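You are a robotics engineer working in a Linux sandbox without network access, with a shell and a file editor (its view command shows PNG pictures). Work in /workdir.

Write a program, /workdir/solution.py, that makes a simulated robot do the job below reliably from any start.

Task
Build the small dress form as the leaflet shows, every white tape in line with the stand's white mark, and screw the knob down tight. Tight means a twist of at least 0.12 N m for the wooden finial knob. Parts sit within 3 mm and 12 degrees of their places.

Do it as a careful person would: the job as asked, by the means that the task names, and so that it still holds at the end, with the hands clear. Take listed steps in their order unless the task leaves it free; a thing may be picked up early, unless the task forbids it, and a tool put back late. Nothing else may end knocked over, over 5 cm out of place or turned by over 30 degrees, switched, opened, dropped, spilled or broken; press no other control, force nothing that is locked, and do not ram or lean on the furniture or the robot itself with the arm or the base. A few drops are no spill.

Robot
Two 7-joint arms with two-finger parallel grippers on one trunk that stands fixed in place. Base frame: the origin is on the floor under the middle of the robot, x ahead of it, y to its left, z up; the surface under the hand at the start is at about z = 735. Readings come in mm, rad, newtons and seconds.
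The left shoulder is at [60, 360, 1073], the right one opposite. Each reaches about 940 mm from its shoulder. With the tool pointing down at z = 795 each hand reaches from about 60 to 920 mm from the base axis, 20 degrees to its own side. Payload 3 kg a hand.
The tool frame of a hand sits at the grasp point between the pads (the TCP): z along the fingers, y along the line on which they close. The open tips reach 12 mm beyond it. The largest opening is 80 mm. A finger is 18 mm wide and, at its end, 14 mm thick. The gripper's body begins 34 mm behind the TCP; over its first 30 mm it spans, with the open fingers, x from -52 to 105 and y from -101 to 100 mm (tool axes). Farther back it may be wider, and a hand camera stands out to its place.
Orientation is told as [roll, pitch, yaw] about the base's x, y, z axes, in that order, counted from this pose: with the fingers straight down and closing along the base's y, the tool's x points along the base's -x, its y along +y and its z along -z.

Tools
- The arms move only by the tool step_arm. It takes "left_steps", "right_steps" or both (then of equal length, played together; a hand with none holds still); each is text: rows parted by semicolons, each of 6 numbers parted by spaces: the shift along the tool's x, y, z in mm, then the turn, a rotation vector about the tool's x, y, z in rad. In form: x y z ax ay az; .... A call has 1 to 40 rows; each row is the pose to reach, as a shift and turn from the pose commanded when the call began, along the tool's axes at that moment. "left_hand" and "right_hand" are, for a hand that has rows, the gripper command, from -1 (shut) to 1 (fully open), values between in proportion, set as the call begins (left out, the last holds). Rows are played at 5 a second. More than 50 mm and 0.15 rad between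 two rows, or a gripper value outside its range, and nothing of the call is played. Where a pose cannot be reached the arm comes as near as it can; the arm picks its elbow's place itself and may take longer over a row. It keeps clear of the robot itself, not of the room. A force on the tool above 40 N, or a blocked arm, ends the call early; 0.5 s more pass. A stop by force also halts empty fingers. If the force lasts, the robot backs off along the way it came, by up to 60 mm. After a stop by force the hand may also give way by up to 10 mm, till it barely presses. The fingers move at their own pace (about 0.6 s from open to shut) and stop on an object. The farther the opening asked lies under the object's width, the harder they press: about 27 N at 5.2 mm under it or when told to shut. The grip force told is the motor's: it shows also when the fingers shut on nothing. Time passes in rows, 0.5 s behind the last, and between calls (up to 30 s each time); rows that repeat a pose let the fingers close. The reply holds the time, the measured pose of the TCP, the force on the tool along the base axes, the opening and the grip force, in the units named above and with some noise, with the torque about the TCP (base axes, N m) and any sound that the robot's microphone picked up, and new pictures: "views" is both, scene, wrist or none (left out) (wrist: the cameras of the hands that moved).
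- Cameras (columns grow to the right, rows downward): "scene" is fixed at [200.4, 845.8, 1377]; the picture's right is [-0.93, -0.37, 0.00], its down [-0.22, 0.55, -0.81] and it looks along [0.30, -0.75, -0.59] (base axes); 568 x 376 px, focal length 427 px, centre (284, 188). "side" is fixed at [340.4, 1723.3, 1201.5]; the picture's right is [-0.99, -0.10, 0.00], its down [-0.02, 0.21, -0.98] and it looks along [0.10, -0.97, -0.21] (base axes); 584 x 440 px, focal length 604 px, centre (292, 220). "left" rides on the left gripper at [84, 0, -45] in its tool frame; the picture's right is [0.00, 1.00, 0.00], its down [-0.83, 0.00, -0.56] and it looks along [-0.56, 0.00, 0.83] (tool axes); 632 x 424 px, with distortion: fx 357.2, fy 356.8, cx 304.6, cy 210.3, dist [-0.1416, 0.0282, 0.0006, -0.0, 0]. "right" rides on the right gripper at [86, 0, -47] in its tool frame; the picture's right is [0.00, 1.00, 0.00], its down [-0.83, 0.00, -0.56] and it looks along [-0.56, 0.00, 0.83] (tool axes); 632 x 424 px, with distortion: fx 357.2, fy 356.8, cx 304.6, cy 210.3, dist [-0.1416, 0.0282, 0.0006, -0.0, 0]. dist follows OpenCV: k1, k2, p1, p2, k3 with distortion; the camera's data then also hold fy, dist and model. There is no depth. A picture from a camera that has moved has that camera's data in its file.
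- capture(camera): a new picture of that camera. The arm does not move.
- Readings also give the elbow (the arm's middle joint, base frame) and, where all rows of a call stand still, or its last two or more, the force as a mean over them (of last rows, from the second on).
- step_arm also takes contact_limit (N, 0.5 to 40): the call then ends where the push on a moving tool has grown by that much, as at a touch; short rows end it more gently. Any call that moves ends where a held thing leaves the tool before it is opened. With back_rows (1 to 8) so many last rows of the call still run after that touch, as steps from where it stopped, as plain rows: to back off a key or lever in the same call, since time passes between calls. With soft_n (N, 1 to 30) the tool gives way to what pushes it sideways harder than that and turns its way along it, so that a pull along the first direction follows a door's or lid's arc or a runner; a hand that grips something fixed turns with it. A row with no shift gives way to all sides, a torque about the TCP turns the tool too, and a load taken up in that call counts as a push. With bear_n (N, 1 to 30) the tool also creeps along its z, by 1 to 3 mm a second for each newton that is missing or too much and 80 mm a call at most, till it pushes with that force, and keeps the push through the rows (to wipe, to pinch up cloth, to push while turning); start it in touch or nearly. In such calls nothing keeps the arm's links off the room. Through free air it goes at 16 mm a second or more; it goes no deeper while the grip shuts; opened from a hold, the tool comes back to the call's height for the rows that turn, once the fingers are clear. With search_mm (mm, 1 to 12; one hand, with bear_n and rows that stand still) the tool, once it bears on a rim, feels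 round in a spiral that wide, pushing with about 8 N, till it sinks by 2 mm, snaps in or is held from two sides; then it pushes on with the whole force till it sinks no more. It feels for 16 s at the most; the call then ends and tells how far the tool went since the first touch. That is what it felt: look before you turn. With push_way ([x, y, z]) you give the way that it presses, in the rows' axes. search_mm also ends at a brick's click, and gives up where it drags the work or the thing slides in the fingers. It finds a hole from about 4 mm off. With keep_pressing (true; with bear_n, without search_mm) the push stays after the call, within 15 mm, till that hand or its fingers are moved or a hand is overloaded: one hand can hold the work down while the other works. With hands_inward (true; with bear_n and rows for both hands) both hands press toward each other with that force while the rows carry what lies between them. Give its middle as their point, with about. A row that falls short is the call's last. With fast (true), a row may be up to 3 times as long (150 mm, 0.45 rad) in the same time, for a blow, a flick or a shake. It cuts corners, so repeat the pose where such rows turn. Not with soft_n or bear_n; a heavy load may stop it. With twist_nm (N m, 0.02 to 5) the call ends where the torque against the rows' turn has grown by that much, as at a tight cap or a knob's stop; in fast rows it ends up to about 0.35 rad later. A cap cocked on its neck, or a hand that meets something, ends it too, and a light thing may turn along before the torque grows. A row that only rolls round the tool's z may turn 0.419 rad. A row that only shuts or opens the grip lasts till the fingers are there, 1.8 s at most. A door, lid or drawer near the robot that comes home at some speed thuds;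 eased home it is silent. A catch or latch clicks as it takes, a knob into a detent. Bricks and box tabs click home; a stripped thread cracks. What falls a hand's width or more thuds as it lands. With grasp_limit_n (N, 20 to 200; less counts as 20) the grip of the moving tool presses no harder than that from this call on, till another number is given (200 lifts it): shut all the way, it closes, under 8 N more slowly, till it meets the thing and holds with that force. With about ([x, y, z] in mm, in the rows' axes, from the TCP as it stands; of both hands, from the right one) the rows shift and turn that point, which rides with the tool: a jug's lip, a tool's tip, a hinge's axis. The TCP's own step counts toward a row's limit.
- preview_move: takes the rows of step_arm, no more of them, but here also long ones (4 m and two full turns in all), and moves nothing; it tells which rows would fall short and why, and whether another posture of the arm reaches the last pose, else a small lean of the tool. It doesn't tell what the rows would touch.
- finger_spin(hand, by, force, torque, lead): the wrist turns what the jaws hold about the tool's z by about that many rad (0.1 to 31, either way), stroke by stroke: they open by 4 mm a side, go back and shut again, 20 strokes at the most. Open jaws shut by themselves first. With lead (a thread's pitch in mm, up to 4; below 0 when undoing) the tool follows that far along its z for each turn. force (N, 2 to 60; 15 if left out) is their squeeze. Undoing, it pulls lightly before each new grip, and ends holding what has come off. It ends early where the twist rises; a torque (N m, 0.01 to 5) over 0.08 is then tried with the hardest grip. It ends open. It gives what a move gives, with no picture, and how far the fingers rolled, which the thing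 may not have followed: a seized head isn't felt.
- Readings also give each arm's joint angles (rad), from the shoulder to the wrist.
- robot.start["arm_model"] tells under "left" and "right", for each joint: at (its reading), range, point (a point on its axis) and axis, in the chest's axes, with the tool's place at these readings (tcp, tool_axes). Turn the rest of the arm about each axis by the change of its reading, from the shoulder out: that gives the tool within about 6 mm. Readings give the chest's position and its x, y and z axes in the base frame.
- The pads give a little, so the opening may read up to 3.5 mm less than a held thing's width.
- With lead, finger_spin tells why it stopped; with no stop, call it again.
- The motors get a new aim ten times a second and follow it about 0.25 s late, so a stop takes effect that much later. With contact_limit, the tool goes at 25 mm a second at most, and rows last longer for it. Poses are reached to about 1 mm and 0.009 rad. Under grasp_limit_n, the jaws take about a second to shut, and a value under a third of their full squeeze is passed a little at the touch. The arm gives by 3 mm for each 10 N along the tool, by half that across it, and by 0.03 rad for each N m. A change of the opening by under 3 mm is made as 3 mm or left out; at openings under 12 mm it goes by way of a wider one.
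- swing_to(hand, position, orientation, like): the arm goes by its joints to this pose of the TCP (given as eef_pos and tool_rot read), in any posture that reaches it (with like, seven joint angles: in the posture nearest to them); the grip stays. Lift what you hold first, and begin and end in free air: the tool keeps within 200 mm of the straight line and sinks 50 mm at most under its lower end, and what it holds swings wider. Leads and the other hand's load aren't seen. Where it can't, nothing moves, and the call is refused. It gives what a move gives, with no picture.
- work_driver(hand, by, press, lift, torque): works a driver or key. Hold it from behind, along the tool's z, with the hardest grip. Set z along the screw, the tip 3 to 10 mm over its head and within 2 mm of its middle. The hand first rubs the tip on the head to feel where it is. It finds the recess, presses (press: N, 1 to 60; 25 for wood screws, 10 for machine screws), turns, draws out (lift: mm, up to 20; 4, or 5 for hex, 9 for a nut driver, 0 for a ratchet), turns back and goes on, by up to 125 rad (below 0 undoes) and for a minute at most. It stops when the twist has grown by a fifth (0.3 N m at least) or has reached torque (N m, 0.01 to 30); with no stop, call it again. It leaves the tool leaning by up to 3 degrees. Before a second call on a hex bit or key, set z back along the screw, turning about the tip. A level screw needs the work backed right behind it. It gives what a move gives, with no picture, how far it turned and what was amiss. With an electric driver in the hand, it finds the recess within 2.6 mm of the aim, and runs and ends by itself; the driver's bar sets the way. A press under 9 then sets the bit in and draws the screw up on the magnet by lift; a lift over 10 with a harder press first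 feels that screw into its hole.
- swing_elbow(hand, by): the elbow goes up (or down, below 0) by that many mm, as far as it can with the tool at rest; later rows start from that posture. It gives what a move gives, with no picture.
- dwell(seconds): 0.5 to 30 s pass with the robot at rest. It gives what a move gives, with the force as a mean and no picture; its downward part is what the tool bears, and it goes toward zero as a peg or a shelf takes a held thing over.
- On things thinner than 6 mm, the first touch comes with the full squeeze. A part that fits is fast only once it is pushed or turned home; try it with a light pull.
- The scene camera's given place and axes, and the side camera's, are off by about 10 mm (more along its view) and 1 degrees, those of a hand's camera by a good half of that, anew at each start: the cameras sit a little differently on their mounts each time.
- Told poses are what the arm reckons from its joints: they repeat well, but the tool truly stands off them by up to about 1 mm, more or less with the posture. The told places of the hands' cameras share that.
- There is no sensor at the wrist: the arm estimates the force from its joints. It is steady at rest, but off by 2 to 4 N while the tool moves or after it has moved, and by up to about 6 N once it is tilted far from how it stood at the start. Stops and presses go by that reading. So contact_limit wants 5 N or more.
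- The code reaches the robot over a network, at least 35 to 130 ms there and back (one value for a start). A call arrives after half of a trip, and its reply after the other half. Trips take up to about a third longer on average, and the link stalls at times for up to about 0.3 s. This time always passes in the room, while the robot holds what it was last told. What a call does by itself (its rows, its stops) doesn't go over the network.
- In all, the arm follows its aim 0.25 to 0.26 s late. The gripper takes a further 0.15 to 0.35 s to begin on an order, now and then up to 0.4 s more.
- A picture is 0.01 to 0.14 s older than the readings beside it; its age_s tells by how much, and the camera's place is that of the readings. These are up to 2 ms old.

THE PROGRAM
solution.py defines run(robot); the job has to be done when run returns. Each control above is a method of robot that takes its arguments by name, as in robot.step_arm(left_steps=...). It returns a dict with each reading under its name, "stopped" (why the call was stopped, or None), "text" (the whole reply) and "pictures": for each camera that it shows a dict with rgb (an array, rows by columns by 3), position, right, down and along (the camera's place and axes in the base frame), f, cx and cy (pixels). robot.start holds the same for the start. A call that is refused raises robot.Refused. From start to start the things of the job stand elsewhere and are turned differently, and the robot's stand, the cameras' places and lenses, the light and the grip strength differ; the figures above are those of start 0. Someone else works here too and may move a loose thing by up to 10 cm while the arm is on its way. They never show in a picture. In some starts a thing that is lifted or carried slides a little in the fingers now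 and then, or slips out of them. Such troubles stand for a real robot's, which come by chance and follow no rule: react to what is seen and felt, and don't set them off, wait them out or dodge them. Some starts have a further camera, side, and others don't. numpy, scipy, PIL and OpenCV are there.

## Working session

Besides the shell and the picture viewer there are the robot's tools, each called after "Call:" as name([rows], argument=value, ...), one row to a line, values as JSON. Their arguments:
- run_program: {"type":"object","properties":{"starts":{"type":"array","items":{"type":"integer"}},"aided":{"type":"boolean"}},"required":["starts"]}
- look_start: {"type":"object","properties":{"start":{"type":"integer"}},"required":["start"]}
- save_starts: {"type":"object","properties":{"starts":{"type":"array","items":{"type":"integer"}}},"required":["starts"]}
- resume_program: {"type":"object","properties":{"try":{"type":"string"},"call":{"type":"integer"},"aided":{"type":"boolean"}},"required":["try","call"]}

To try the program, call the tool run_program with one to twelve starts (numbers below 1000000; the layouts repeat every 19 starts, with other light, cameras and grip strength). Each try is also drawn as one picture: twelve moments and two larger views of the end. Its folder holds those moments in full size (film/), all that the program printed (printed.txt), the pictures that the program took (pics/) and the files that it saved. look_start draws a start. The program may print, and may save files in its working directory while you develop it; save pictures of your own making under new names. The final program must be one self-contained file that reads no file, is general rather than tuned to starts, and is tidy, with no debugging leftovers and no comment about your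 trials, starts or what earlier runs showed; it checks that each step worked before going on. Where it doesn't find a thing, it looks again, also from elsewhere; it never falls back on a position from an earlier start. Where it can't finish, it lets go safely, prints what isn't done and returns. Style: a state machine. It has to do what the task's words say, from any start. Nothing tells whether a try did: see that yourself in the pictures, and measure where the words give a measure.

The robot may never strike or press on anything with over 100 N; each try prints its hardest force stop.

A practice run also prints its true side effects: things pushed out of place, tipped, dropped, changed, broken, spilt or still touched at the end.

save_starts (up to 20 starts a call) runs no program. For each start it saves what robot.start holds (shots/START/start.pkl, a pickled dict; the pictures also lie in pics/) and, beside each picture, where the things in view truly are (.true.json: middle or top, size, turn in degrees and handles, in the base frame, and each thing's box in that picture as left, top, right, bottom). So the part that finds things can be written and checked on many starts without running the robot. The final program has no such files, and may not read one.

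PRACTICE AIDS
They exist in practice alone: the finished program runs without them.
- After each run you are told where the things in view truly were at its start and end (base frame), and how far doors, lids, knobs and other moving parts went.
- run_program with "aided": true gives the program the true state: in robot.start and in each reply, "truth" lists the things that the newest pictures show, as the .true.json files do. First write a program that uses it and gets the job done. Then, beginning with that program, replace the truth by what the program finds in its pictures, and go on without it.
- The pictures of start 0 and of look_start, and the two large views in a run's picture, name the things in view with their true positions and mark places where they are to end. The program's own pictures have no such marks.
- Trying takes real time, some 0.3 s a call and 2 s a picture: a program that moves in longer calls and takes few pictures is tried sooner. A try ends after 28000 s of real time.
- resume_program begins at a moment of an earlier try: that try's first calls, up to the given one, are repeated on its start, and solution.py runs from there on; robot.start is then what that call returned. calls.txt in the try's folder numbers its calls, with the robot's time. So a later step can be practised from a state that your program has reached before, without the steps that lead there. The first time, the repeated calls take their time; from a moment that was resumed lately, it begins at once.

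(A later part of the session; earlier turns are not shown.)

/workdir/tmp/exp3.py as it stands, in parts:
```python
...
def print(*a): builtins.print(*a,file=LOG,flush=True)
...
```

```bash
cd /workdir; cat src/50_plan.py; cat src/40_arm.py
```

```text
# ---------------------------------------------------------------- planning

Plan = namedtuple("Plan", "arm shape grip opening direct")
Hold = namedtuple("Hold", "arm grip")
PALM = [box((-52, 40), (-101, 101), (-130, -34)), box((40, 105), (-28, 28), (-110, -34))]
GRIP_HEIGHT = {COLUMN: 31.0, KNOB: 19.0}
WALL_GAP = 175.0
OUTWARD_YAW = 80 * DEGREE
STRETCHED_ELBOW = 0.52
PITCHES = (0, 14, 28, 40, 54, -16)
WAIST = SLICES[3]
STROKE = 150 * DEGREE


class Surroundings:
    """What an arm has to keep clear of: balls (x, y, z, radius), the table and the wall on the right."""

    def __init__(self, board, obstacles):
        self.board, self.obstacles = board, np.concatenate(obstacles)
        self.wall_y = board[1, 3] - BOARD_SIZE[1] / 2 - WALL_GAP

    def height(self, points):
        """How far the lowest of the points is over the board or the table."""
        return (points[:, 2] - np.where(beyond(self.board, points[:, :2]) < 25, BOARD_Z, TABLE_Z)).min()

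    def hand_room(self, pose, opening):
        """The least room round the hand, beyond what it needs."""
        near = self.obstacles[norm(self.obstacles[:, :3] - pose[:3, 3]) < 260 + self.obstacles[:, 3]]
        local, room = apply(inverse(pose), near[:, :3]), 50.0
        for bodies, needed in ((PALM, 4), (finger_bodies(opening), 1.5)):
            for body in bodies:
                gaps = np.maximum(body.min(0) - local, local - body.max(0)).max(1) - near[:, 3]
                room = gaps.min(initial=room + needed) - needed
        palm = apply(pose, np.concatenate(PALM))
        return min(room, 3 * (self.height(palm) - 3), palm[:, 1].min() - self.wall_y)

    def link_room(self, links):
        gaps = norm(links[:, None, :3] - self.obstacles[:, :3]) - self.obstacles[:, 3] - links[:, 3:]
        return min(gaps.min(), (links[:, 1] - links[:, 3]).min() - self.wall_y,
                   (links[:, 2] - links[:, 3]).min() - BOARD_Z)

    def rehearse(self, arm, trips, opening):
        """How awkward it is to make these trips, each a list of poses, in turn; infinite if it can't be done."""
        chain, start, joints, room, slack = arm.chain, arm.pose, arm.joints, 50.0, 1.0
        for goals in trips:
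            for joints, pose in chain.journey(joints, start, goals):
                links, tool = chain.links(joints)
                room = min(room, self.hand_room(tool, opening), self.link_room(links))
                slack = min(slack, np.abs(joints[:, None] - chain.limits).min(), 0.6 * (joints[3] - STRETCHED_ELBOW))
                if room < 0 or slack < 0.06 or (pose is not None and norm(offset(tool, pose) / REACHED) > 1):
                    return np.inf
            start = goals[-1]
        return crowding(room) + 3 * ramp(slack, 0.45, 0.0) ** 2


def crowding(room):
    return 3 * ramp(room, 25, 0) ** 2


def downhill(thing):
    """The thing with its x axis pointing down its slope, if it is round and so has no front."""
    if thing.shape.taped or tilt_of(thing.pose) < 2 * DEGREE:
        return thing
    spin = np.arctan2(-thing.pose[2, 1], -thing.pose[2, 0])
    return Thing(thing.shape, thing.pose @ upright((0, 0, 0), spin), thing.spread)


def grip_at(shape, spin, pitch, back=0):
    """The tool's pose in the shape's frame that holds it, and the shape's width between the pads."""
    grip = tool_pose((0, shape.middle[1], GRIP_HEIGHT.get(shape, 13.5)), spin * DEGREE)
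    grip = grip @ frame((-back, 0, 0), turn([0, pitch * DEGREE, 0]))
    return grip, np.ptp(apply(inverse(grip), shape.points)[:, 1])


def grips(thing, direct):
    """Grips on a thing, each with an opening and a cost.

    Direct ones let the part go onto the rod in the camera's sight; the others only serve to move it aside,
    or to stand it up as far as the hand can pitch.
    """
    shape, tilt = thing.shape, tilt_of(thing.pose) / DEGREE
    options = []
    if not is_toppled(thing):
        spins = (0, 180) if shape.taped and direct else range(0, 360, 30)
        pitches = PITCHES if not direct else (0,) if shape is KNOB else (0, 14)
        backs = (0,) if not shape.taped else (6,) if direct else (0, 12, -12)
        for spin, pitch, back in itertools.product(spins, pitches, backs):
            slant = shape.taped * (abs(np.sin(spin * DEGREE)) + 4 * (spin % 90 > 0))
            if not (back and spin % 180):
                options.append((*grip_at(shape, spin, pitch, back), abs(pitch) / 14 + abs(back) / 4 + slant))
    elif not direct:
        for spin, pitch in itertools.product((0, 180), PITCHES):
            pitch += tilt if spin else -tilt
            options.append((*grip_at(shape, spin, pitch), max(0, pitch - 50, -25 - pitch) / 3))
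    return [(grip, width + play, cost + (play < 12))
            for (grip, width, cost), play in itertools.product(options, (12, 6)) if width + play <= 80]


def clear_of_table(thing, grip, opening, surroundings):
    """The tool's pose for a grip, raised until the fingertips clear the table, and by how much."""
    pose, up = thing.pose @ grip, UP if is_toppled(thing) else thing.pose[:3, 2]
    tips = apply(pose, np.concatenate(list(finger_bodies(opening))))
    rise = max(0.0, 1.5 - surroundings.height(tips))
    return shifted(pose, rise * up / max(up[2], 0.5)), rise


def over_rod(arm, shape, grip, stand, gap):
    """The tool's pose that holds a part upright and in line with the stand, its foot gap mm over the rod."""
    yaw = yaw_of(stand.pose) if shape.taped else -arm.side * OUTWARD_YAW - yaw_of(grip @ frame(axes=TOOL_DOWN))
    return upright([*stand.pose[:2, 3], TIP_Z + gap], yaw) @ grip


def plan_pick(thing, stand, surroundings, direct, failed):
    """The least awkward way to take a thing, and with direct to bring it over the rod; None if there is none."""
    options = []
    for arm, around in surroundings.items():
        stretch = ramp(norm(thing.pose[:2, 3] - arm.chain.shoulder[:2]), 450, 850)
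        for grip, opening, cost in grips(thing, direct):
            pose, rise = clear_of_table(thing, grip, opening, around)
            room = around.hand_room(pose, opening)
            tried = sum(arm is other and norm(offset(pose, earlier) / [20, 20, 20, 0.2, 0.2, 0.4]) < 1
                        for other, earlier in failed)
            if room > 0 and rise < 7:
                options.append((cost + stretch + rise / 2 + 4 * tried, crowding(room), pose,
                                Plan(arm, thing.shape, grip, opening, direct)))
    best, lowest = None, np.inf
    for cost, at_least, pose, plan in sorted(options, key=lambda option: option[0] + option[1]):
        if cost + at_least >= lowest:
            break
        then = over_rod(plan.arm, thing.shape, plan.grip, stand, 20) if direct else plan.arm.rest
        cost += surroundings[plan.arm].rehearse(plan.arm, [[pose], [then]], plan.opening)
        if cost < lowest:
            best, lowest = plan, cost
    return best


def hand_corners(opening):
    return np.concatenate([*PALM, *finger_bodies(opening)])


def standing_grip(held, opening):
    """The tool's pose just over a spot for the held part, which is as nearly upright as the hand's bulk allows."""
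    for back in np.linspace(0, np.arctan2(held.pose[0, 2], -held.pose[2, 2]), 50):
        grip = inverse(held.pose) @ frame(axes=turn([0, -back, 0]))
        if apply(grip, np.concatenate(PALM))[:, 2].min() > apply(grip, held.hull)[:, 2].min() + 4:
            break
    return shifted(grip, (5 - apply(grip, np.r_[held.hull, hand_corners(opening)])[:, 2].min()) * UP)


def plan_set_down(arm, held, surroundings, tries):
    """The tool's pose that holds the part just over a roomy spot of the board; None if there is none."""
    opening = min(arm.width + 25, 80)
    grip = standing_grip(held, opening)
    spots = apply(surroundings.board, box(range(-120, 121, 30), range(-380, 381, 20), (0,)))
    x, y, z, radius = surroundings.obstacles.T
    gaps = np.hypot(spots[:, :1] - x, spots[:, 1:2] - y) - radius - 80 * ((z > BOARD_Z + 70) & (z < TRAVEL_Z))
    room = gaps[:, z < TRAVEL_Z].min(1)
    worth = np.minimum(room, 100) - np.abs(norm(spots[:, :2] - arm.chain.shoulder[:2]) - 520) / 5
    best, lowest = None, np.inf
    for index, yaw in itertools.product(np.argsort(-worth)[tries:60:4], (-80, -30, -130, 20)):
        if room[index] > 50 and lowest > 3:
            pose = upright(spots[index], arm.side * yaw * DEGREE - yaw_of(grip @ frame(axes=TOOL_DOWN))) @ grip
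            cost = surroundings.rehearse(arm, [[pose]], opening)
            best, lowest = (pose, cost) if cost < lowest else (best, lowest)
    return best


def way_to_waist(pose, short=0):
    """The poses by which a hand comes to the form's waist: high up, beside the form, and round the waist."""
    beside = pose @ frame((0, 0, -90))
    return [at_height(beside, TRAVEL_Z + 50), beside, pose @ frame((0, 0, -short))]


def over_knob(arm, knob, yaw, rise):
    """The tool's pose rise mm over its grip on the knob, turned by yaw from the middle of a stroke."""
    return tool_pose(knob[:3, 3] + (GRIP_HEIGHT[KNOB] + rise) * UP, yaw - arm.side * OUTWARD_YAW)


def rehearse_hold(hold, stand, surroundings):
    """How awkward it is for one arm to take the form's waist and for the other to turn the knob meanwhile."""
    holder, goals = hold.arm, way_to_waist(stand.pose @ hold.grip, 20)
    cost = surroundings[holder].rehearse(holder, [goals], 80)
    if cost == np.inf:
        return cost
    joints, _ = list(holder.chain.journey(holder.joints, holder.pose, goals))[-1]
    turner, around = next((arm, around) for arm, around in surroundings.items() if arm is not holder)
    around = Surroundings(around.board, [around.obstacles, holder.chain.links(joints)[0]])
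    knob = stand.pose @ frame(SEAT[KNOB] * UP)
    return cost + around.rehearse(turner, [[over_knob(turner, knob, yaw, 25) for yaw in (-STROKE / 2, STROKE / 2)]], 80)


def plan_hold(stand, surroundings, failed):
    """The least awkward way to hold the form by its waist from the side; None if there is none.

    The pads are best put on its flanks: on its front and back they may shove the thin slice askew.
    """
    options = []
    for arm, spin, skew in itertools.product(surroundings, range(0, 360, 90), (0, 12, -12)):
        on_flanks = spin % 180 > 0
        grip = tool_pose((SEAT[WAIST] + WAIST.height / 2) * UP, (spin + skew) * DEGREE, 89 * DEGREE)
        grip = grip @ frame((0, 0, -4 if on_flanks else -14))
        pose = stand.pose @ grip
        tried = sum(arm is other and norm(offset(pose, earlier)[3:]) < 0.1 for other, earlier in failed)
        options.append((1 + arm.side * pose[1, 2] + 6 * (not on_flanks) + abs(skew) / 5 + 4 * tried, Hold(arm, grip)))
    best, lowest = None, np.inf
    for cost, hold in sorted(options, key=lambda option: option[0]):
        if cost < lowest:
            cost += rehearse_hold(hold, stand, surroundings)
            best, lowest = (hold, cost) if cost < lowest else (best, lowest)
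    return best

# ---------------------------------------------------------------- arms

TRAVEL_Z, PARK_Z = 1090.0, 1280.0
ROW_SHIFT, ROW_TURN, ROWS_A_CALL = 45.0, 0.135, 22
CAMERA_PLACE = np.array([85.0, 0.0, -47.0])
WRIST_INWARD = np.array([1.57, 1.57, 0.75])
REACHED = np.array([2, 2, 2, 0.02, 0.02, 0.02])
GENTLE_GRIP_N, FULL_GRIP_N = 20, 200


class Setback(Exception):
    """A step didn't go as it should."""


def way(start, goal, pace=ROW_SHIFT):
    """Poses a row apart on the straight way from start to goal."""
    step = offset(goal, start)
    count = int(max(norm(step[:3]) / pace, norm(step[3:]) / ROW_TURN)) + 1
    return [nudged(start, share * step) for share in np.arange(1, count + 1) / count]


def aloft(pose):
    """The pose, raised if need be to the height that clears the rod."""
    return at_height(pose, max(pose[2, 3], TRAVEL_Z))


def balls(points, radius):
    return np.c_[points, np.full(len(points), radius)]


class Chain:
    """The joints of an arm, to rehearse moves with."""

    def __init__(self, start, hand):
        model = start["arm_model"][hand]
        chest = frame(start["chest position"], np.array(start["chest axes"]).T)
        self.at, self.limits = np.array(model["at"]), np.array(model["range"])
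        self.points, self.axes = apply(chest, model["point"]), np.array(model["axis"]) @ chest[:3, :3].T
        self.tool = chest @ frame(model["tcp"], np.array(model["tool_axes"]).T)
        self.shoulder = self.points[0]

    def forward(self, joints):
        """A point on each joint's axis, the axes and the tool's pose."""
        moved, points, axes = np.eye(4), [], []
        for point, axis, angle in zip(self.points, self.axes, joints - self.at):
            points.append(apply(moved, point))
            axes.append(moved[:3, :3] @ axis)
            spin = turn(axis * angle)
            moved = moved @ frame(point - spin @ point, spin)
        return np.array(points), np.array(axes), moved @ self.tool

    def toward(self, joints, pose, free=np.ones(7)):
        """The joints after a row to this pose; like the robot's, they move as little as they can."""
        for _ in range(2):
            points, axes, tool = self.forward(joints)
            jacobian = np.c_[np.cross(axes, tool[:3, 3] - points) / 1000, axes].T * free
            miss = offset(pose, tool) * [1e-3, 1e-3, 1e-3, 1, 1, 1]
            joints = joints + jacobian.T @ np.linalg.solve(jacobian @ jacobian.T + 1e-5 * np.eye(6), miss)
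            joints = np.clip(joints, *self.limits.T)
        return joints

    def posture(self, pose):
        """Joints that hold the tool at a pose, pointing down or level, with the elbow straight up."""
        joints, middle = self.at * [0, 1, 0, 1, 0, 1, 1], self.limits[6].mean()
        level = pose[2, 2] > -0.2
        heading = pose[:3, 3] - 200 * level * pose[:3, 2] - self.shoulder
        joints[0] = np.arctan2(heading[1], heading[0]) * self.axes[0, 2]
        if level:
            inward = np.sign(np.cross(heading, pose[:3, 2]) @ self.axes[0])
            joints[4:] = WRIST_INWARD * [inward, 1, inward]
        else:
            twist = yaw_of(pose @ inverse(self.forward(joints)[2])) * self.axes[6, 2]
            joints[6] = np.clip(middle + wrap(joints[6] + twist - middle), *self.limits[6])
        for step in way(self.forward(joints)[2], pose, 80) + [pose]:
            joints = self.toward(joints, step, free=np.arange(7) != 2)
        return joints

    def journey(self, joints, start, goals):
        """The joints, each with the pose that they are meant to reach, on the way from start through the goals.

        Like Arm.travel, the way leads straight up and by a swing to over the first goal; then it goes straight.
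        """
        for pose in way(start, aloft(start)):
            joints = self.toward(joints, pose)
            yield joints, pose
        start = aloft(goals[0])
        swung = self.posture(start)
        yield swung, start
        for share in np.arange(0.1, 1, 0.1):
            yield joints + share * (swung - joints), None
        joints = swung
        for last, goal in zip([start, *goals], goals):
            for pose in way(last, goal):
                joints = self.toward(joints, pose)
                yield joints, pose

    def links(self, joints):
        """Balls (x, y, z, radius) round the elbow, the forearm and the wrist, and the tool's pose."""
        points, axes, tool = self.forward(joints)
        elbow, wrist = points[3], points[5]
        fork = wrist + 0.3 * (elbow - wrist)
        rods = [(elbow, fork, 6, 68), (*apply(tool, [[0, 0, -135], [0, 0, -235]]), 4, 58)]
        rods += [(point - 68 * axis, point + 68 * axis, 4, radius)
                 for point, axis, radius in ((elbow, axes[3], 65), (fork, axes[5], 55), (wrist, axes[5], 62))]
        return np.concatenate([balls(np.linspace(a, b, count), radius) for a, b, count, radius in rods]), tool

    def bulk(self, joints):
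        """Balls round all that the other arm has to keep clear of, from the shoulder to the hand."""
        links, tool = self.links(joints)
        shoulder = self.shoulder + np.outer(np.arange(-120, 121, 60), self.forward(joints)[1][1])
        return np.r_[balls(shoulder, 28), links, balls(apply(tool, box((0, 70), (-60, 0, 60), (-60,))), 60)]


def finger_bodies(width):
    """Corners of the pads and of the slanted fingers behind them, in the tool's frame."""
    for side in (1, -1):
        yield box((-9, 9), (side * width / 2, side * (width / 2 + 14)), (-8, 12))
        yield np.r_[box((-9, 9), (side * width / 2, side * (width / 2 + 14)), (-8,)),
                    box((-11, 11), (side * (width / 2 + 4), side * (width / 2 + 28)), (-36,))]


class Arm:
    """An arm with its gripper and its camera, and its latest readings."""

    def __init__(self, robot, hand):
        self.robot, self.hand, self.side = robot, hand, 1 if hand == "left" else -1
        self.chain, self.camera = Chain(robot.start, hand), Camera()
        self.read(robot.start)
        self.rest_y = self.side * 400

    def read(self, reply):
        """Takes the readings of a reply; tells why the call was stopped, if it was."""
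        roll, pitch, yaw = reply[self.hand + "_tool_rot"]
        self.pose = tool_pose(reply[self.hand + "_eef_pos"], yaw, pitch, roll)
        self.joints, self.width = np.array(reply[self.hand + "_joint angles"]), reply[self.hand + "_width"]
        self.force, self.torque = (np.array(reply[self.hand + name]) for name in ("_wrist_force", "_wrist_torque"))  #dbg
        return reply["stopped"]

    def play(self, poses, opening=None, **options):
        """Plays a row to each pose; tells why the arm was stopped, if it was."""
        if opening is not None:
            options[self.hand + "_hand"] = float(np.clip(opening / 40 - 1, -1, 1))
        origin = self.pose
        for first in range(0, len(poses), ROWS_A_CALL):
            steps = [offset(inverse(origin) @ pose, np.eye(4)) for pose in poses[first:first + ROWS_A_CALL]]
            rows = "; ".join(" ".join(f"{value:.5f}" for value in step) for step in steps)
            stopped = self.read(self.robot.step_arm(**{self.hand + "_steps": rows}, **options))
            if stopped:
                return stopped
            origin = poses[first + len(steps) - 1]
        return None

    def check_arrival(self, goal, stopped):
        miss = offset(self.pose, goal)
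        if stopped or norm(miss[:3]) > 12 or norm(miss[3:]) > 0.08:
            raise Setback(f"the {self.hand} arm didn't get where it should: {stopped or 'out of reach'}")

    def move(self, goal, pace=ROW_SHIFT, **options):
        """Goes straight to a pose that is meant to be free."""
        self.check_arrival(goal, self.play(way(self.pose, goal, pace) + [goal], **options))

    def rise(self):
        """Goes straight up to the height that clears the rod; a stretched arm leans the tool to get there."""
        axis = np.cross(self.pose[:3, 3] - self.chain.shoulder, UP)
        for lean in (0.0, 0.2, 0.2):
            if self.pose[2, 3] < TRAVEL_Z - 3:
                goal = nudged(aloft(self.pose), np.r_[0, 0, 0, lean * axis / norm(axis)])
                if stopped := self.play(way(self.pose, goal) + [goal]):
                    raise Setback(stopped)
        self.check_arrival(aloft(self.pose), None)

    def travel(self, goal, **options):
        """Goes up, swings across in a good posture and comes down to a pose."""
        self.rise()
        above, joints = aloft(goal), self.chain.posture(aloft(goal))
        if np.abs(joints - self.joints).max() > 0.03:
            angles = Rotation.from_matrix(above[:3, :3] @ TOOL_DOWN).as_euler("xyz")
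            reply = self.robot.swing_to(hand=self.hand, position=above[:3, 3].tolist(),
                                        orientation=angles.tolist(), like=joints.tolist())
            self.check_arrival(above, self.read(reply))
            note('swing', np.abs(joints - self.joints).max(), offset(self.pose, above))  #dbg
        if goal[2, 3] < TRAVEL_Z or options:
            self.move(goal, **options)

    def feel(self, goal, limit, pace=4.0):
        """Goes slowly toward a pose; tells whether it touched something."""
        return bool(self.play(way(self.pose, goal, pace), contact_limit=limit))

    def roll(self, angle, **options):
        """Turns the tool about its own z in ten rows."""
        return self.play([self.pose @ upright((0, 0, 0), step) for step in np.arange(1, 11) / 10 * angle], **options)

    def set_fingers(self, opening, rows=3, **options):
        return self.play([self.pose] * rows, opening, **options)

    def shut(self, force=GENTLE_GRIP_N):
        return self.set_fingers(0, rows=8, grasp_limit_n=force)

    @property
    def rest(self):
        return tool_pose((450, self.rest_y, PARK_Z), -self.side * np.pi / 2)

    def park(self):
        self.travel(self.rest)

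    def look(self):
        view = View(self.robot.capture(camera=self.hand)["pictures"][self.hand], self.camera)
        for body in finger_bodies(self.width):
            view.hide(apply(self.pose, body), 4 if self.camera.calibrated else 25)
        return view

    def vantage(self, x, y, yaw, pitch, roll=0.0):
        """The tool's pose that puts the camera high over (x, y); the angles are mirrored for the right arm."""
        pose = tool_pose((x, y, 1207), self.side * yaw * DEGREE, pitch * DEGREE, self.side * roll * DEGREE)
        return pose @ frame(-CAMERA_PLACE)
```

```bash
cd /workdir; python -c "
from PIL import Image
fs=['k353_knob','k358_knob','k360_knob','k363_knob','k367_knob','k372_knob']
ims=[Image.open('runs/055_start143/%s.jpg'%f) for f in fs]
print([i.size for i in ims])
w,h=ims[0].size
o=Image.new('RGB',(w*3,h*2))
for k,i in enumerate(ims): o.paste(i,((k%3)*w,(k//3)*h))
o.save('tmp/v.png')
"; cat src/20_vision.py
```

```text
[(1264, 848), (1264, 848), (1264, 848), (1264, 848), (1264, 848), (1264, 848)]
# ---------------------------------------------------------------- pictures

class View:
    """One picture of a hand camera, with what is needed to measure in it."""

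    def __init__(self, picture, camera):
        self.camera, self.rgb = camera, picture["rgb"]
        self.told = frame(picture["position"], np.c_[picture["right"], picture["down"], picture["along"]])
        self.focal = np.array([picture["f"], picture.get("fy", picture["f"])])
        self.centre = np.array([picture["cx"], picture["cy"]])
        self.dist = np.array(picture.get("dist", [0.0] * 5), float)
        self.hidden = np.zeros(self.rgb.shape[:2], np.uint8)
        self.layers = None

    @property
    def pose(self):
        return self.told @ self.camera.correction

    def bare(self, origin=np.eye(4)):
        """The same picture with nothing hidden, measuring in the frame of origin."""
        view = copy.copy(self)
        view.told, view.hidden = inverse(origin) @ self.told, np.zeros_like(self.hidden)
        return view

    def without(self, bodies):
        """The same picture with some convex bodies hidden as well."""
        view = copy.copy(self)
        view.hidden = self.hidden.copy()
        for body in bodies:
            view.hide(body)
        return view

    def local(self, points):
        pose = self.pose
        return (points - pose[:3, 3]) @ pose[:3, :3]

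    def pixels(self, local):
        xy = local[..., :2] / np.maximum(local[..., 2:], 1.0)
        r2 = np.minimum((xy ** 2).sum(-1, keepdims=True), 2.5)
        k1, k2, p1, p2, k3 = self.dist
        skew = np.array([p2, p1])
        bent = xy * (1 + r2 * (k1 + r2 * (k2 + r2 * k3)) + 2 * (xy @ skew)[..., None]) + r2 * skew
        return bent * self.focal + self.centre

    def project(self, points):
        return self.pixels(self.local(np.asarray(points, float)))

    def rays(self, pixels):
        matrix = np.array([[self.focal[0], 0, self.centre[0]], [0, self.focal[1], self.centre[1]], [0, 0, 1]])
        xy = cv2.undistortPoints(np.array(pixels, float).reshape(-1, 1, 2), matrix, self.dist)[:, 0]
        return np.c_[xy, np.ones(len(xy))] @ self.pose[:3, :3].T

    def on_level(self, pixels, z):
        """Where the pixels' rays meet the level z; rays that point upward end far away."""
        rays, eye = self.rays(pixels), self.pose[:3, 3]
        return eye + rays * ((z - eye[2]) / np.minimum(rays[:, 2], -0.02))[:, None]

    def scale(self, point):
        """Pixels per mm at a point."""
        return self.focal[0] / max(self.local(np.asarray(point, float))[2], 30.0)

    def hide(self, points, margin=3):
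        """Marks the pixels behind a convex body as not to be measured."""
        hull = cv2.convexHull(np.clip(self.project(points), -2000, 2000).astype(np.int32))
        cv2.fillConvexPoly(self.hidden, hull, 1)
        cv2.polylines(self.hidden, [hull], True, 1, 2 * margin)

    def shows(self, pixels, border=3):
        rows, columns = self.hidden.shape
        inside = np.all((pixels >= border) & (pixels < np.array([columns, rows]) - border), -1)
        u, v = np.clip(pixels, 0, [columns - 1, rows - 1]).astype(int).T
        return inside & (self.hidden[v, u] == 0)

    def sample(self, pixels):
        """Lab colour and balanced RGB at an array of pixels."""
        if self.layers is None:
            rgb = cv2.GaussianBlur(self.rgb.astype(np.float32), (0, 0), 0.6) * self.camera.balance
            self.layers = cv2.cvtColor(np.clip(rgb / 255, 0, 1), cv2.COLOR_RGB2Lab), rgb
        if pixels is None:
            return self.layers
        where = np.atleast_3d(pixels).astype(np.float32) if pixels.ndim == 3 else pixels[None].astype(np.float32)
        found = [cv2.remap(layer, where, None, cv2.INTER_LINEAR, borderMode=cv2.BORDER_REPLICATE)
                 for layer in self.layers]
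        return found if pixels.ndim == 3 else [layer[0] for layer in found]


class Camera:
    """What is learnt about a hand camera: its colour balance and how it really sits on its mount."""

    def __init__(self):
        self.correction, self.calibrated = np.eye(4), False
        self.balance = np.ones(3, np.float32)

    def balance_on(self, views):
        """The board is the coolest grey of any size in the pictures."""
        small = [cv2.resize(view.rgb[:300], None, fx=1 / 8, fy=1 / 8, interpolation=cv2.INTER_AREA) for view in views]
        rgb = np.concatenate([image.reshape(-1, 3) for image in small]).astype(float)
        rgb = rgb[(rgb.min(1) > 30) & (rgb.max(1) < 240)]
        tint = np.log(rgb / rgb[:, 1:2])
        warmth = tint[:, 0] - tint[:, 2]
        low, high = np.percentile(warmth, [5, 25])
        self.balance = np.exp(-np.median(tint[(warmth >= low) & (warmth <= high)], 0)).astype(np.float32)
        for view in views:
            view.layers = None


def ramp(value, low, high):
    return np.clip((value - low) / (high - low), 0, 1)


def hue_and_saturation(rgb):
    hsv = cv2.cvtColor(np.atleast_3d(rgb) if rgb.ndim == 3 else rgb[None], cv2.COLOR_RGB2HSV).reshape(rgb.shape)
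    return hsv[..., 0], hsv[..., 1] * hsv[..., 2] / (hsv[..., 2] + 8)


def likeness(rgb, colour):
    """How much colours look like a part's, from 0 to 1. A colour of None is black."""
    hue, saturation = hue_and_saturation(rgb)
    if colour is None:
        return ramp(saturation, 0.45, 0.3)
    wanted, width, palest, richest = colour
    return (ramp(np.abs((hue - wanted + 180) % 360 - 180), 1.6 * width, width)
            * ramp(saturation, 0.6 * palest, 1.2 * palest) * ramp(saturation, richest + 0.08, richest))


# ---------------------------------------------------------------- fitting shapes to pictures

Match = namedtuple("Match", "thing view reach points normals pixels weights kinds")
FREE = np.array([30, 30, 10, 0.35, 0.35, 1.0])
FLAT = np.array([30, 30, 0.2, 0.002, 0.002, 1.0])
MOUNT = np.array([10, 10, 12, 0.015, 0.015, 0.015])
SQUASH_SPREAD = 0.008
FINEST_REACH = 0.7
STEPS = np.arange(-20, 21)
SLOPE = np.array([(STEPS - at) * np.exp(-0.5 * ((STEPS - at) / 1.8) ** 2) for at in STEPS[5:-5]]) / 3.24
INSIDE = np.array([(STEPS < at - 1) & (STEPS >= at - 5) for at in STEPS[5:-5]]) / 4.0
OUTSIDE = INSIDE[::-1, ::-1]


class Thing:
    """A shape at a pose that is known to within a spread.

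    A soft thing in the fingers is squashed along an axis of its own.
    """

    def __init__(self, shape, pose, spread=FREE):
        self.shape, self.pose = shape, pose
        self.expected, self.spread = pose, spread
        self.squash, self.expected_squash, self.squash_axis = 0.0, 0.0, None
        self.ignored = []
        self.support, self.matches = 0.0, []

    def stretch(self, points):
        """How far each point moves when the thing is squashed flat."""
        if self.squash_axis is None:
            return np.zeros_like(points)
        return (self.shape.middle - points) @ np.outer(self.squash_axis, self.squash_axis)

    def place(self, points):
        return apply(self.pose, points + self.squash * self.stretch(points))

    @property
    def middle(self):
        return apply(self.pose, self.shape.middle)

    @property
    def hull(self):
        return self.place(self.shape.points)

    def match(self, view, reach):
        """Looks for the shape's edges in the view, up to reach pixels across where they should be."""
        eye = apply(inverse(self.pose), view.pose[:3, 3])
        edges = self.shape.edges(eye, lambda points: view.project(self.place(points)))
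        points, ways = np.concatenate([edge.points for edge in edges]), np.concatenate([edge.ways for edge in edges])
        owners = np.repeat(np.arange(len(edges)), [len(edge.points) for edge in edges])
        kinds = np.array([edge.kind for edge in edges])[owners]
        pixels = view.project(self.place(points))
        along = view.project(self.place(points + 0.02 * ways / norm(ways)[:, None])) - pixels
        normals = along[:, ::-1] * [-1, 1] / (norm(along)[:, None] + 1e-9)
        keep = view.shows(pixels) & ~np.isin(kinds, self.ignored)
        if keep.sum() < 8:
            return None
        points, owners, kinds, pixels, normals = points[keep], owners[keep], kinds[keep], pixels[keep], normals[keep]
        step = max(0.5, reach / 14)
        lab, rgb = view.sample(pixels[:, None] + step * STEPS[:, None] * normals[:, None])
        rise = SLOPE @ lab
        strength = norm(rise * [0.7, 1, 1])
        like = np.concatenate([likeness(rgb[owners == owner], edges[owner].colour) for owner in np.unique(owners)])
        inside, outside = like @ INSIDE.T, like @ OUTSIDE.T
        kind = kinds[:, None]
        strength = np.select([kind == OUTLINE, kind == CREASE, kind == DARK],
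                             [strength * (0.2 + inside) * (1.3 - outside) / 1.56, strength * inside,
                              np.maximum(rise[..., 0], 0) * (0.2 + outside)], np.maximum(-rise[..., 0], 0))
        peaks = (strength[:, 1:-1] >= strength[:, :-2]) & (strength[:, 1:-1] > strength[:, 2:])
        nearness = np.exp(-0.5 * (step * STEPS[6:-6] / reach) ** 2)
        score = np.sqrt(strength[:, 1:-1]) * peaks * nearness
        best, rows = score.argmax(1) + 1, np.arange(len(score))
        pure = np.where(kind >= DARK, np.abs(rise[..., 0]), norm(rise * [0.7, 1, 1]))
        before, peak, after = (pure[rows, best + i] for i in (-1, 0, 1))
        fine = np.clip(0.5 * (after - before) / np.maximum(2 * peak - before - after, 1e-3), -1, 1)
        found = pixels + (step * (STEPS[5:-5][best] + fine))[:, None] * normals
        weights = ramp(strength[rows, best], 0.6, 5.0) * (score.max(1) > 0) * view.shows(found)
        if reach > 4:
            weights *= kinds != CREASE
        return Match(self, view, reach, points, normals, found, weights, kinds)


def misses(match):
    """How far, in pixels, each of the model's edge points is from the edge found for it."""
    return np.einsum("ij,ij->i", match.view.project(match.thing.place(match.points)) - match.pixels, match.normals)


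def adjust(matches, things, cameras, tolerance):
    """One robust Gauss-Newton step on the things' poses and squash and on the cameras' mounts.

    Pictures tell nothing of a round thing's spin about its axis, so that is kept as it is.
    """
    first = {id(item): 7 * i for i, item in enumerate([*things, *cameras])}
    hessian, slope = np.zeros((7 * len(first),) * 2), np.zeros(7 * len(first))
    for item in [*things, *cameras]:
        if isinstance(item, Camera):
            drift, spread = np.r_[offset(item.correction, np.eye(4)), 0], MOUNT
        else:
            drift, spread = np.r_[offset(item.pose, item.expected), item.squash - item.expected_squash], item.spread
        own, stiffness = first[id(item)] + np.arange(7), np.r_[spread, SQUASH_SPREAD] ** -2.0
        hessian[own, own] += stiffness
        slope[own] += stiffness * drift
        if isinstance(item, Thing) and item.shape.tape is None:
            hessian[np.ix_(own[3:6], own[3:6])] += np.outer(item.pose[:3, 2], item.pose[:3, 2]) / 0.04 ** 2
    for match in matches:
        thing, view, miss = match.thing, match.view, misses(match)
        world = thing.place(match.points)
        local = view.local(world)
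        here = view.pixels(local)
        pull = np.stack([((view.pixels(local + 0.01 * axis) - here) * match.normals).sum(1) / 0.01
                         for axis in np.eye(3)], 1)
        push = pull @ view.pose[:3, :3].T
        blocks = [push, np.cross(world - thing.pose[:3, 3], push),
                  (push * (thing.stretch(match.points) @ thing.pose[:3, :3].T)).sum(1)]
        own = first[id(thing)] + np.arange(7)
        if id(view.camera) in first:
            axes = view.camera.correction[:3, :3].T
            blocks += [-pull @ axes, -np.cross(local, pull) @ axes]
            own = np.r_[own, first[id(view.camera)] + np.arange(6)]
        jacobian = np.column_stack(blocks)
        weights = match.weights / (1 + (miss / tolerance) ** 2) ** 2 / (2 * tolerance) ** 2
        hessian[np.ix_(own, own)] += jacobian.T @ (jacobian * weights[:, None])
        slope[own] += jacobian.T @ (weights * miss)
    step = -np.linalg.solve(hessian, slope)
    for item in [*things, *cameras]:
        own = step[first[id(item)]:][:7]
        if isinstance(item, Camera):
            item.correction = nudged(item.correction, own)
        else:
            item.pose, item.squash = nudged(item.pose, own), np.clip(item.squash + own[6], 0, 0.45)


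def fit(sightings, reach, cameras=()):
    """Fits things to the views that show them, from up to reach mm off; sightings are (thing, view) pairs.

    Each thing's support becomes the share of its edge points that lie on an edge in the pictures.
    """
    if not sightings:
        return
    things = list({id(thing): thing for thing, _ in sightings}.values())
    scales = np.array([view.scale(thing.middle) for thing, view in sightings])
    finest = np.clip(FINEST_REACH * scales, 2.0, 4.0)
    levels = int(np.ceil(np.log(max(1.0, *(reach * scales / finest))) / np.log(1.6)))
    for level in [0, *range(levels + 1), levels]:
        spans = np.maximum(reach * scales / 1.6 ** level, finest)
        matches = [match for (thing, view), span in zip(sightings, spans) if (match := thing.match(view, span))]
        for _ in range(3):
            adjust(matches, things, cameras, 0.45 * np.median(spans))
    for thing in things:
        thing.matches = [match for match in matches if match.thing is thing]
        scores = [(np.sqrt(match.weights) * ramp(np.abs(misses(match)) / match.reach, 0.9, 0.45))[match.kinds != CREASE]
                  for match in thing.matches]
        thing.support = np.concatenate(scores).mean() if sum(map(len, scores)) >= 12 else 0.0
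```

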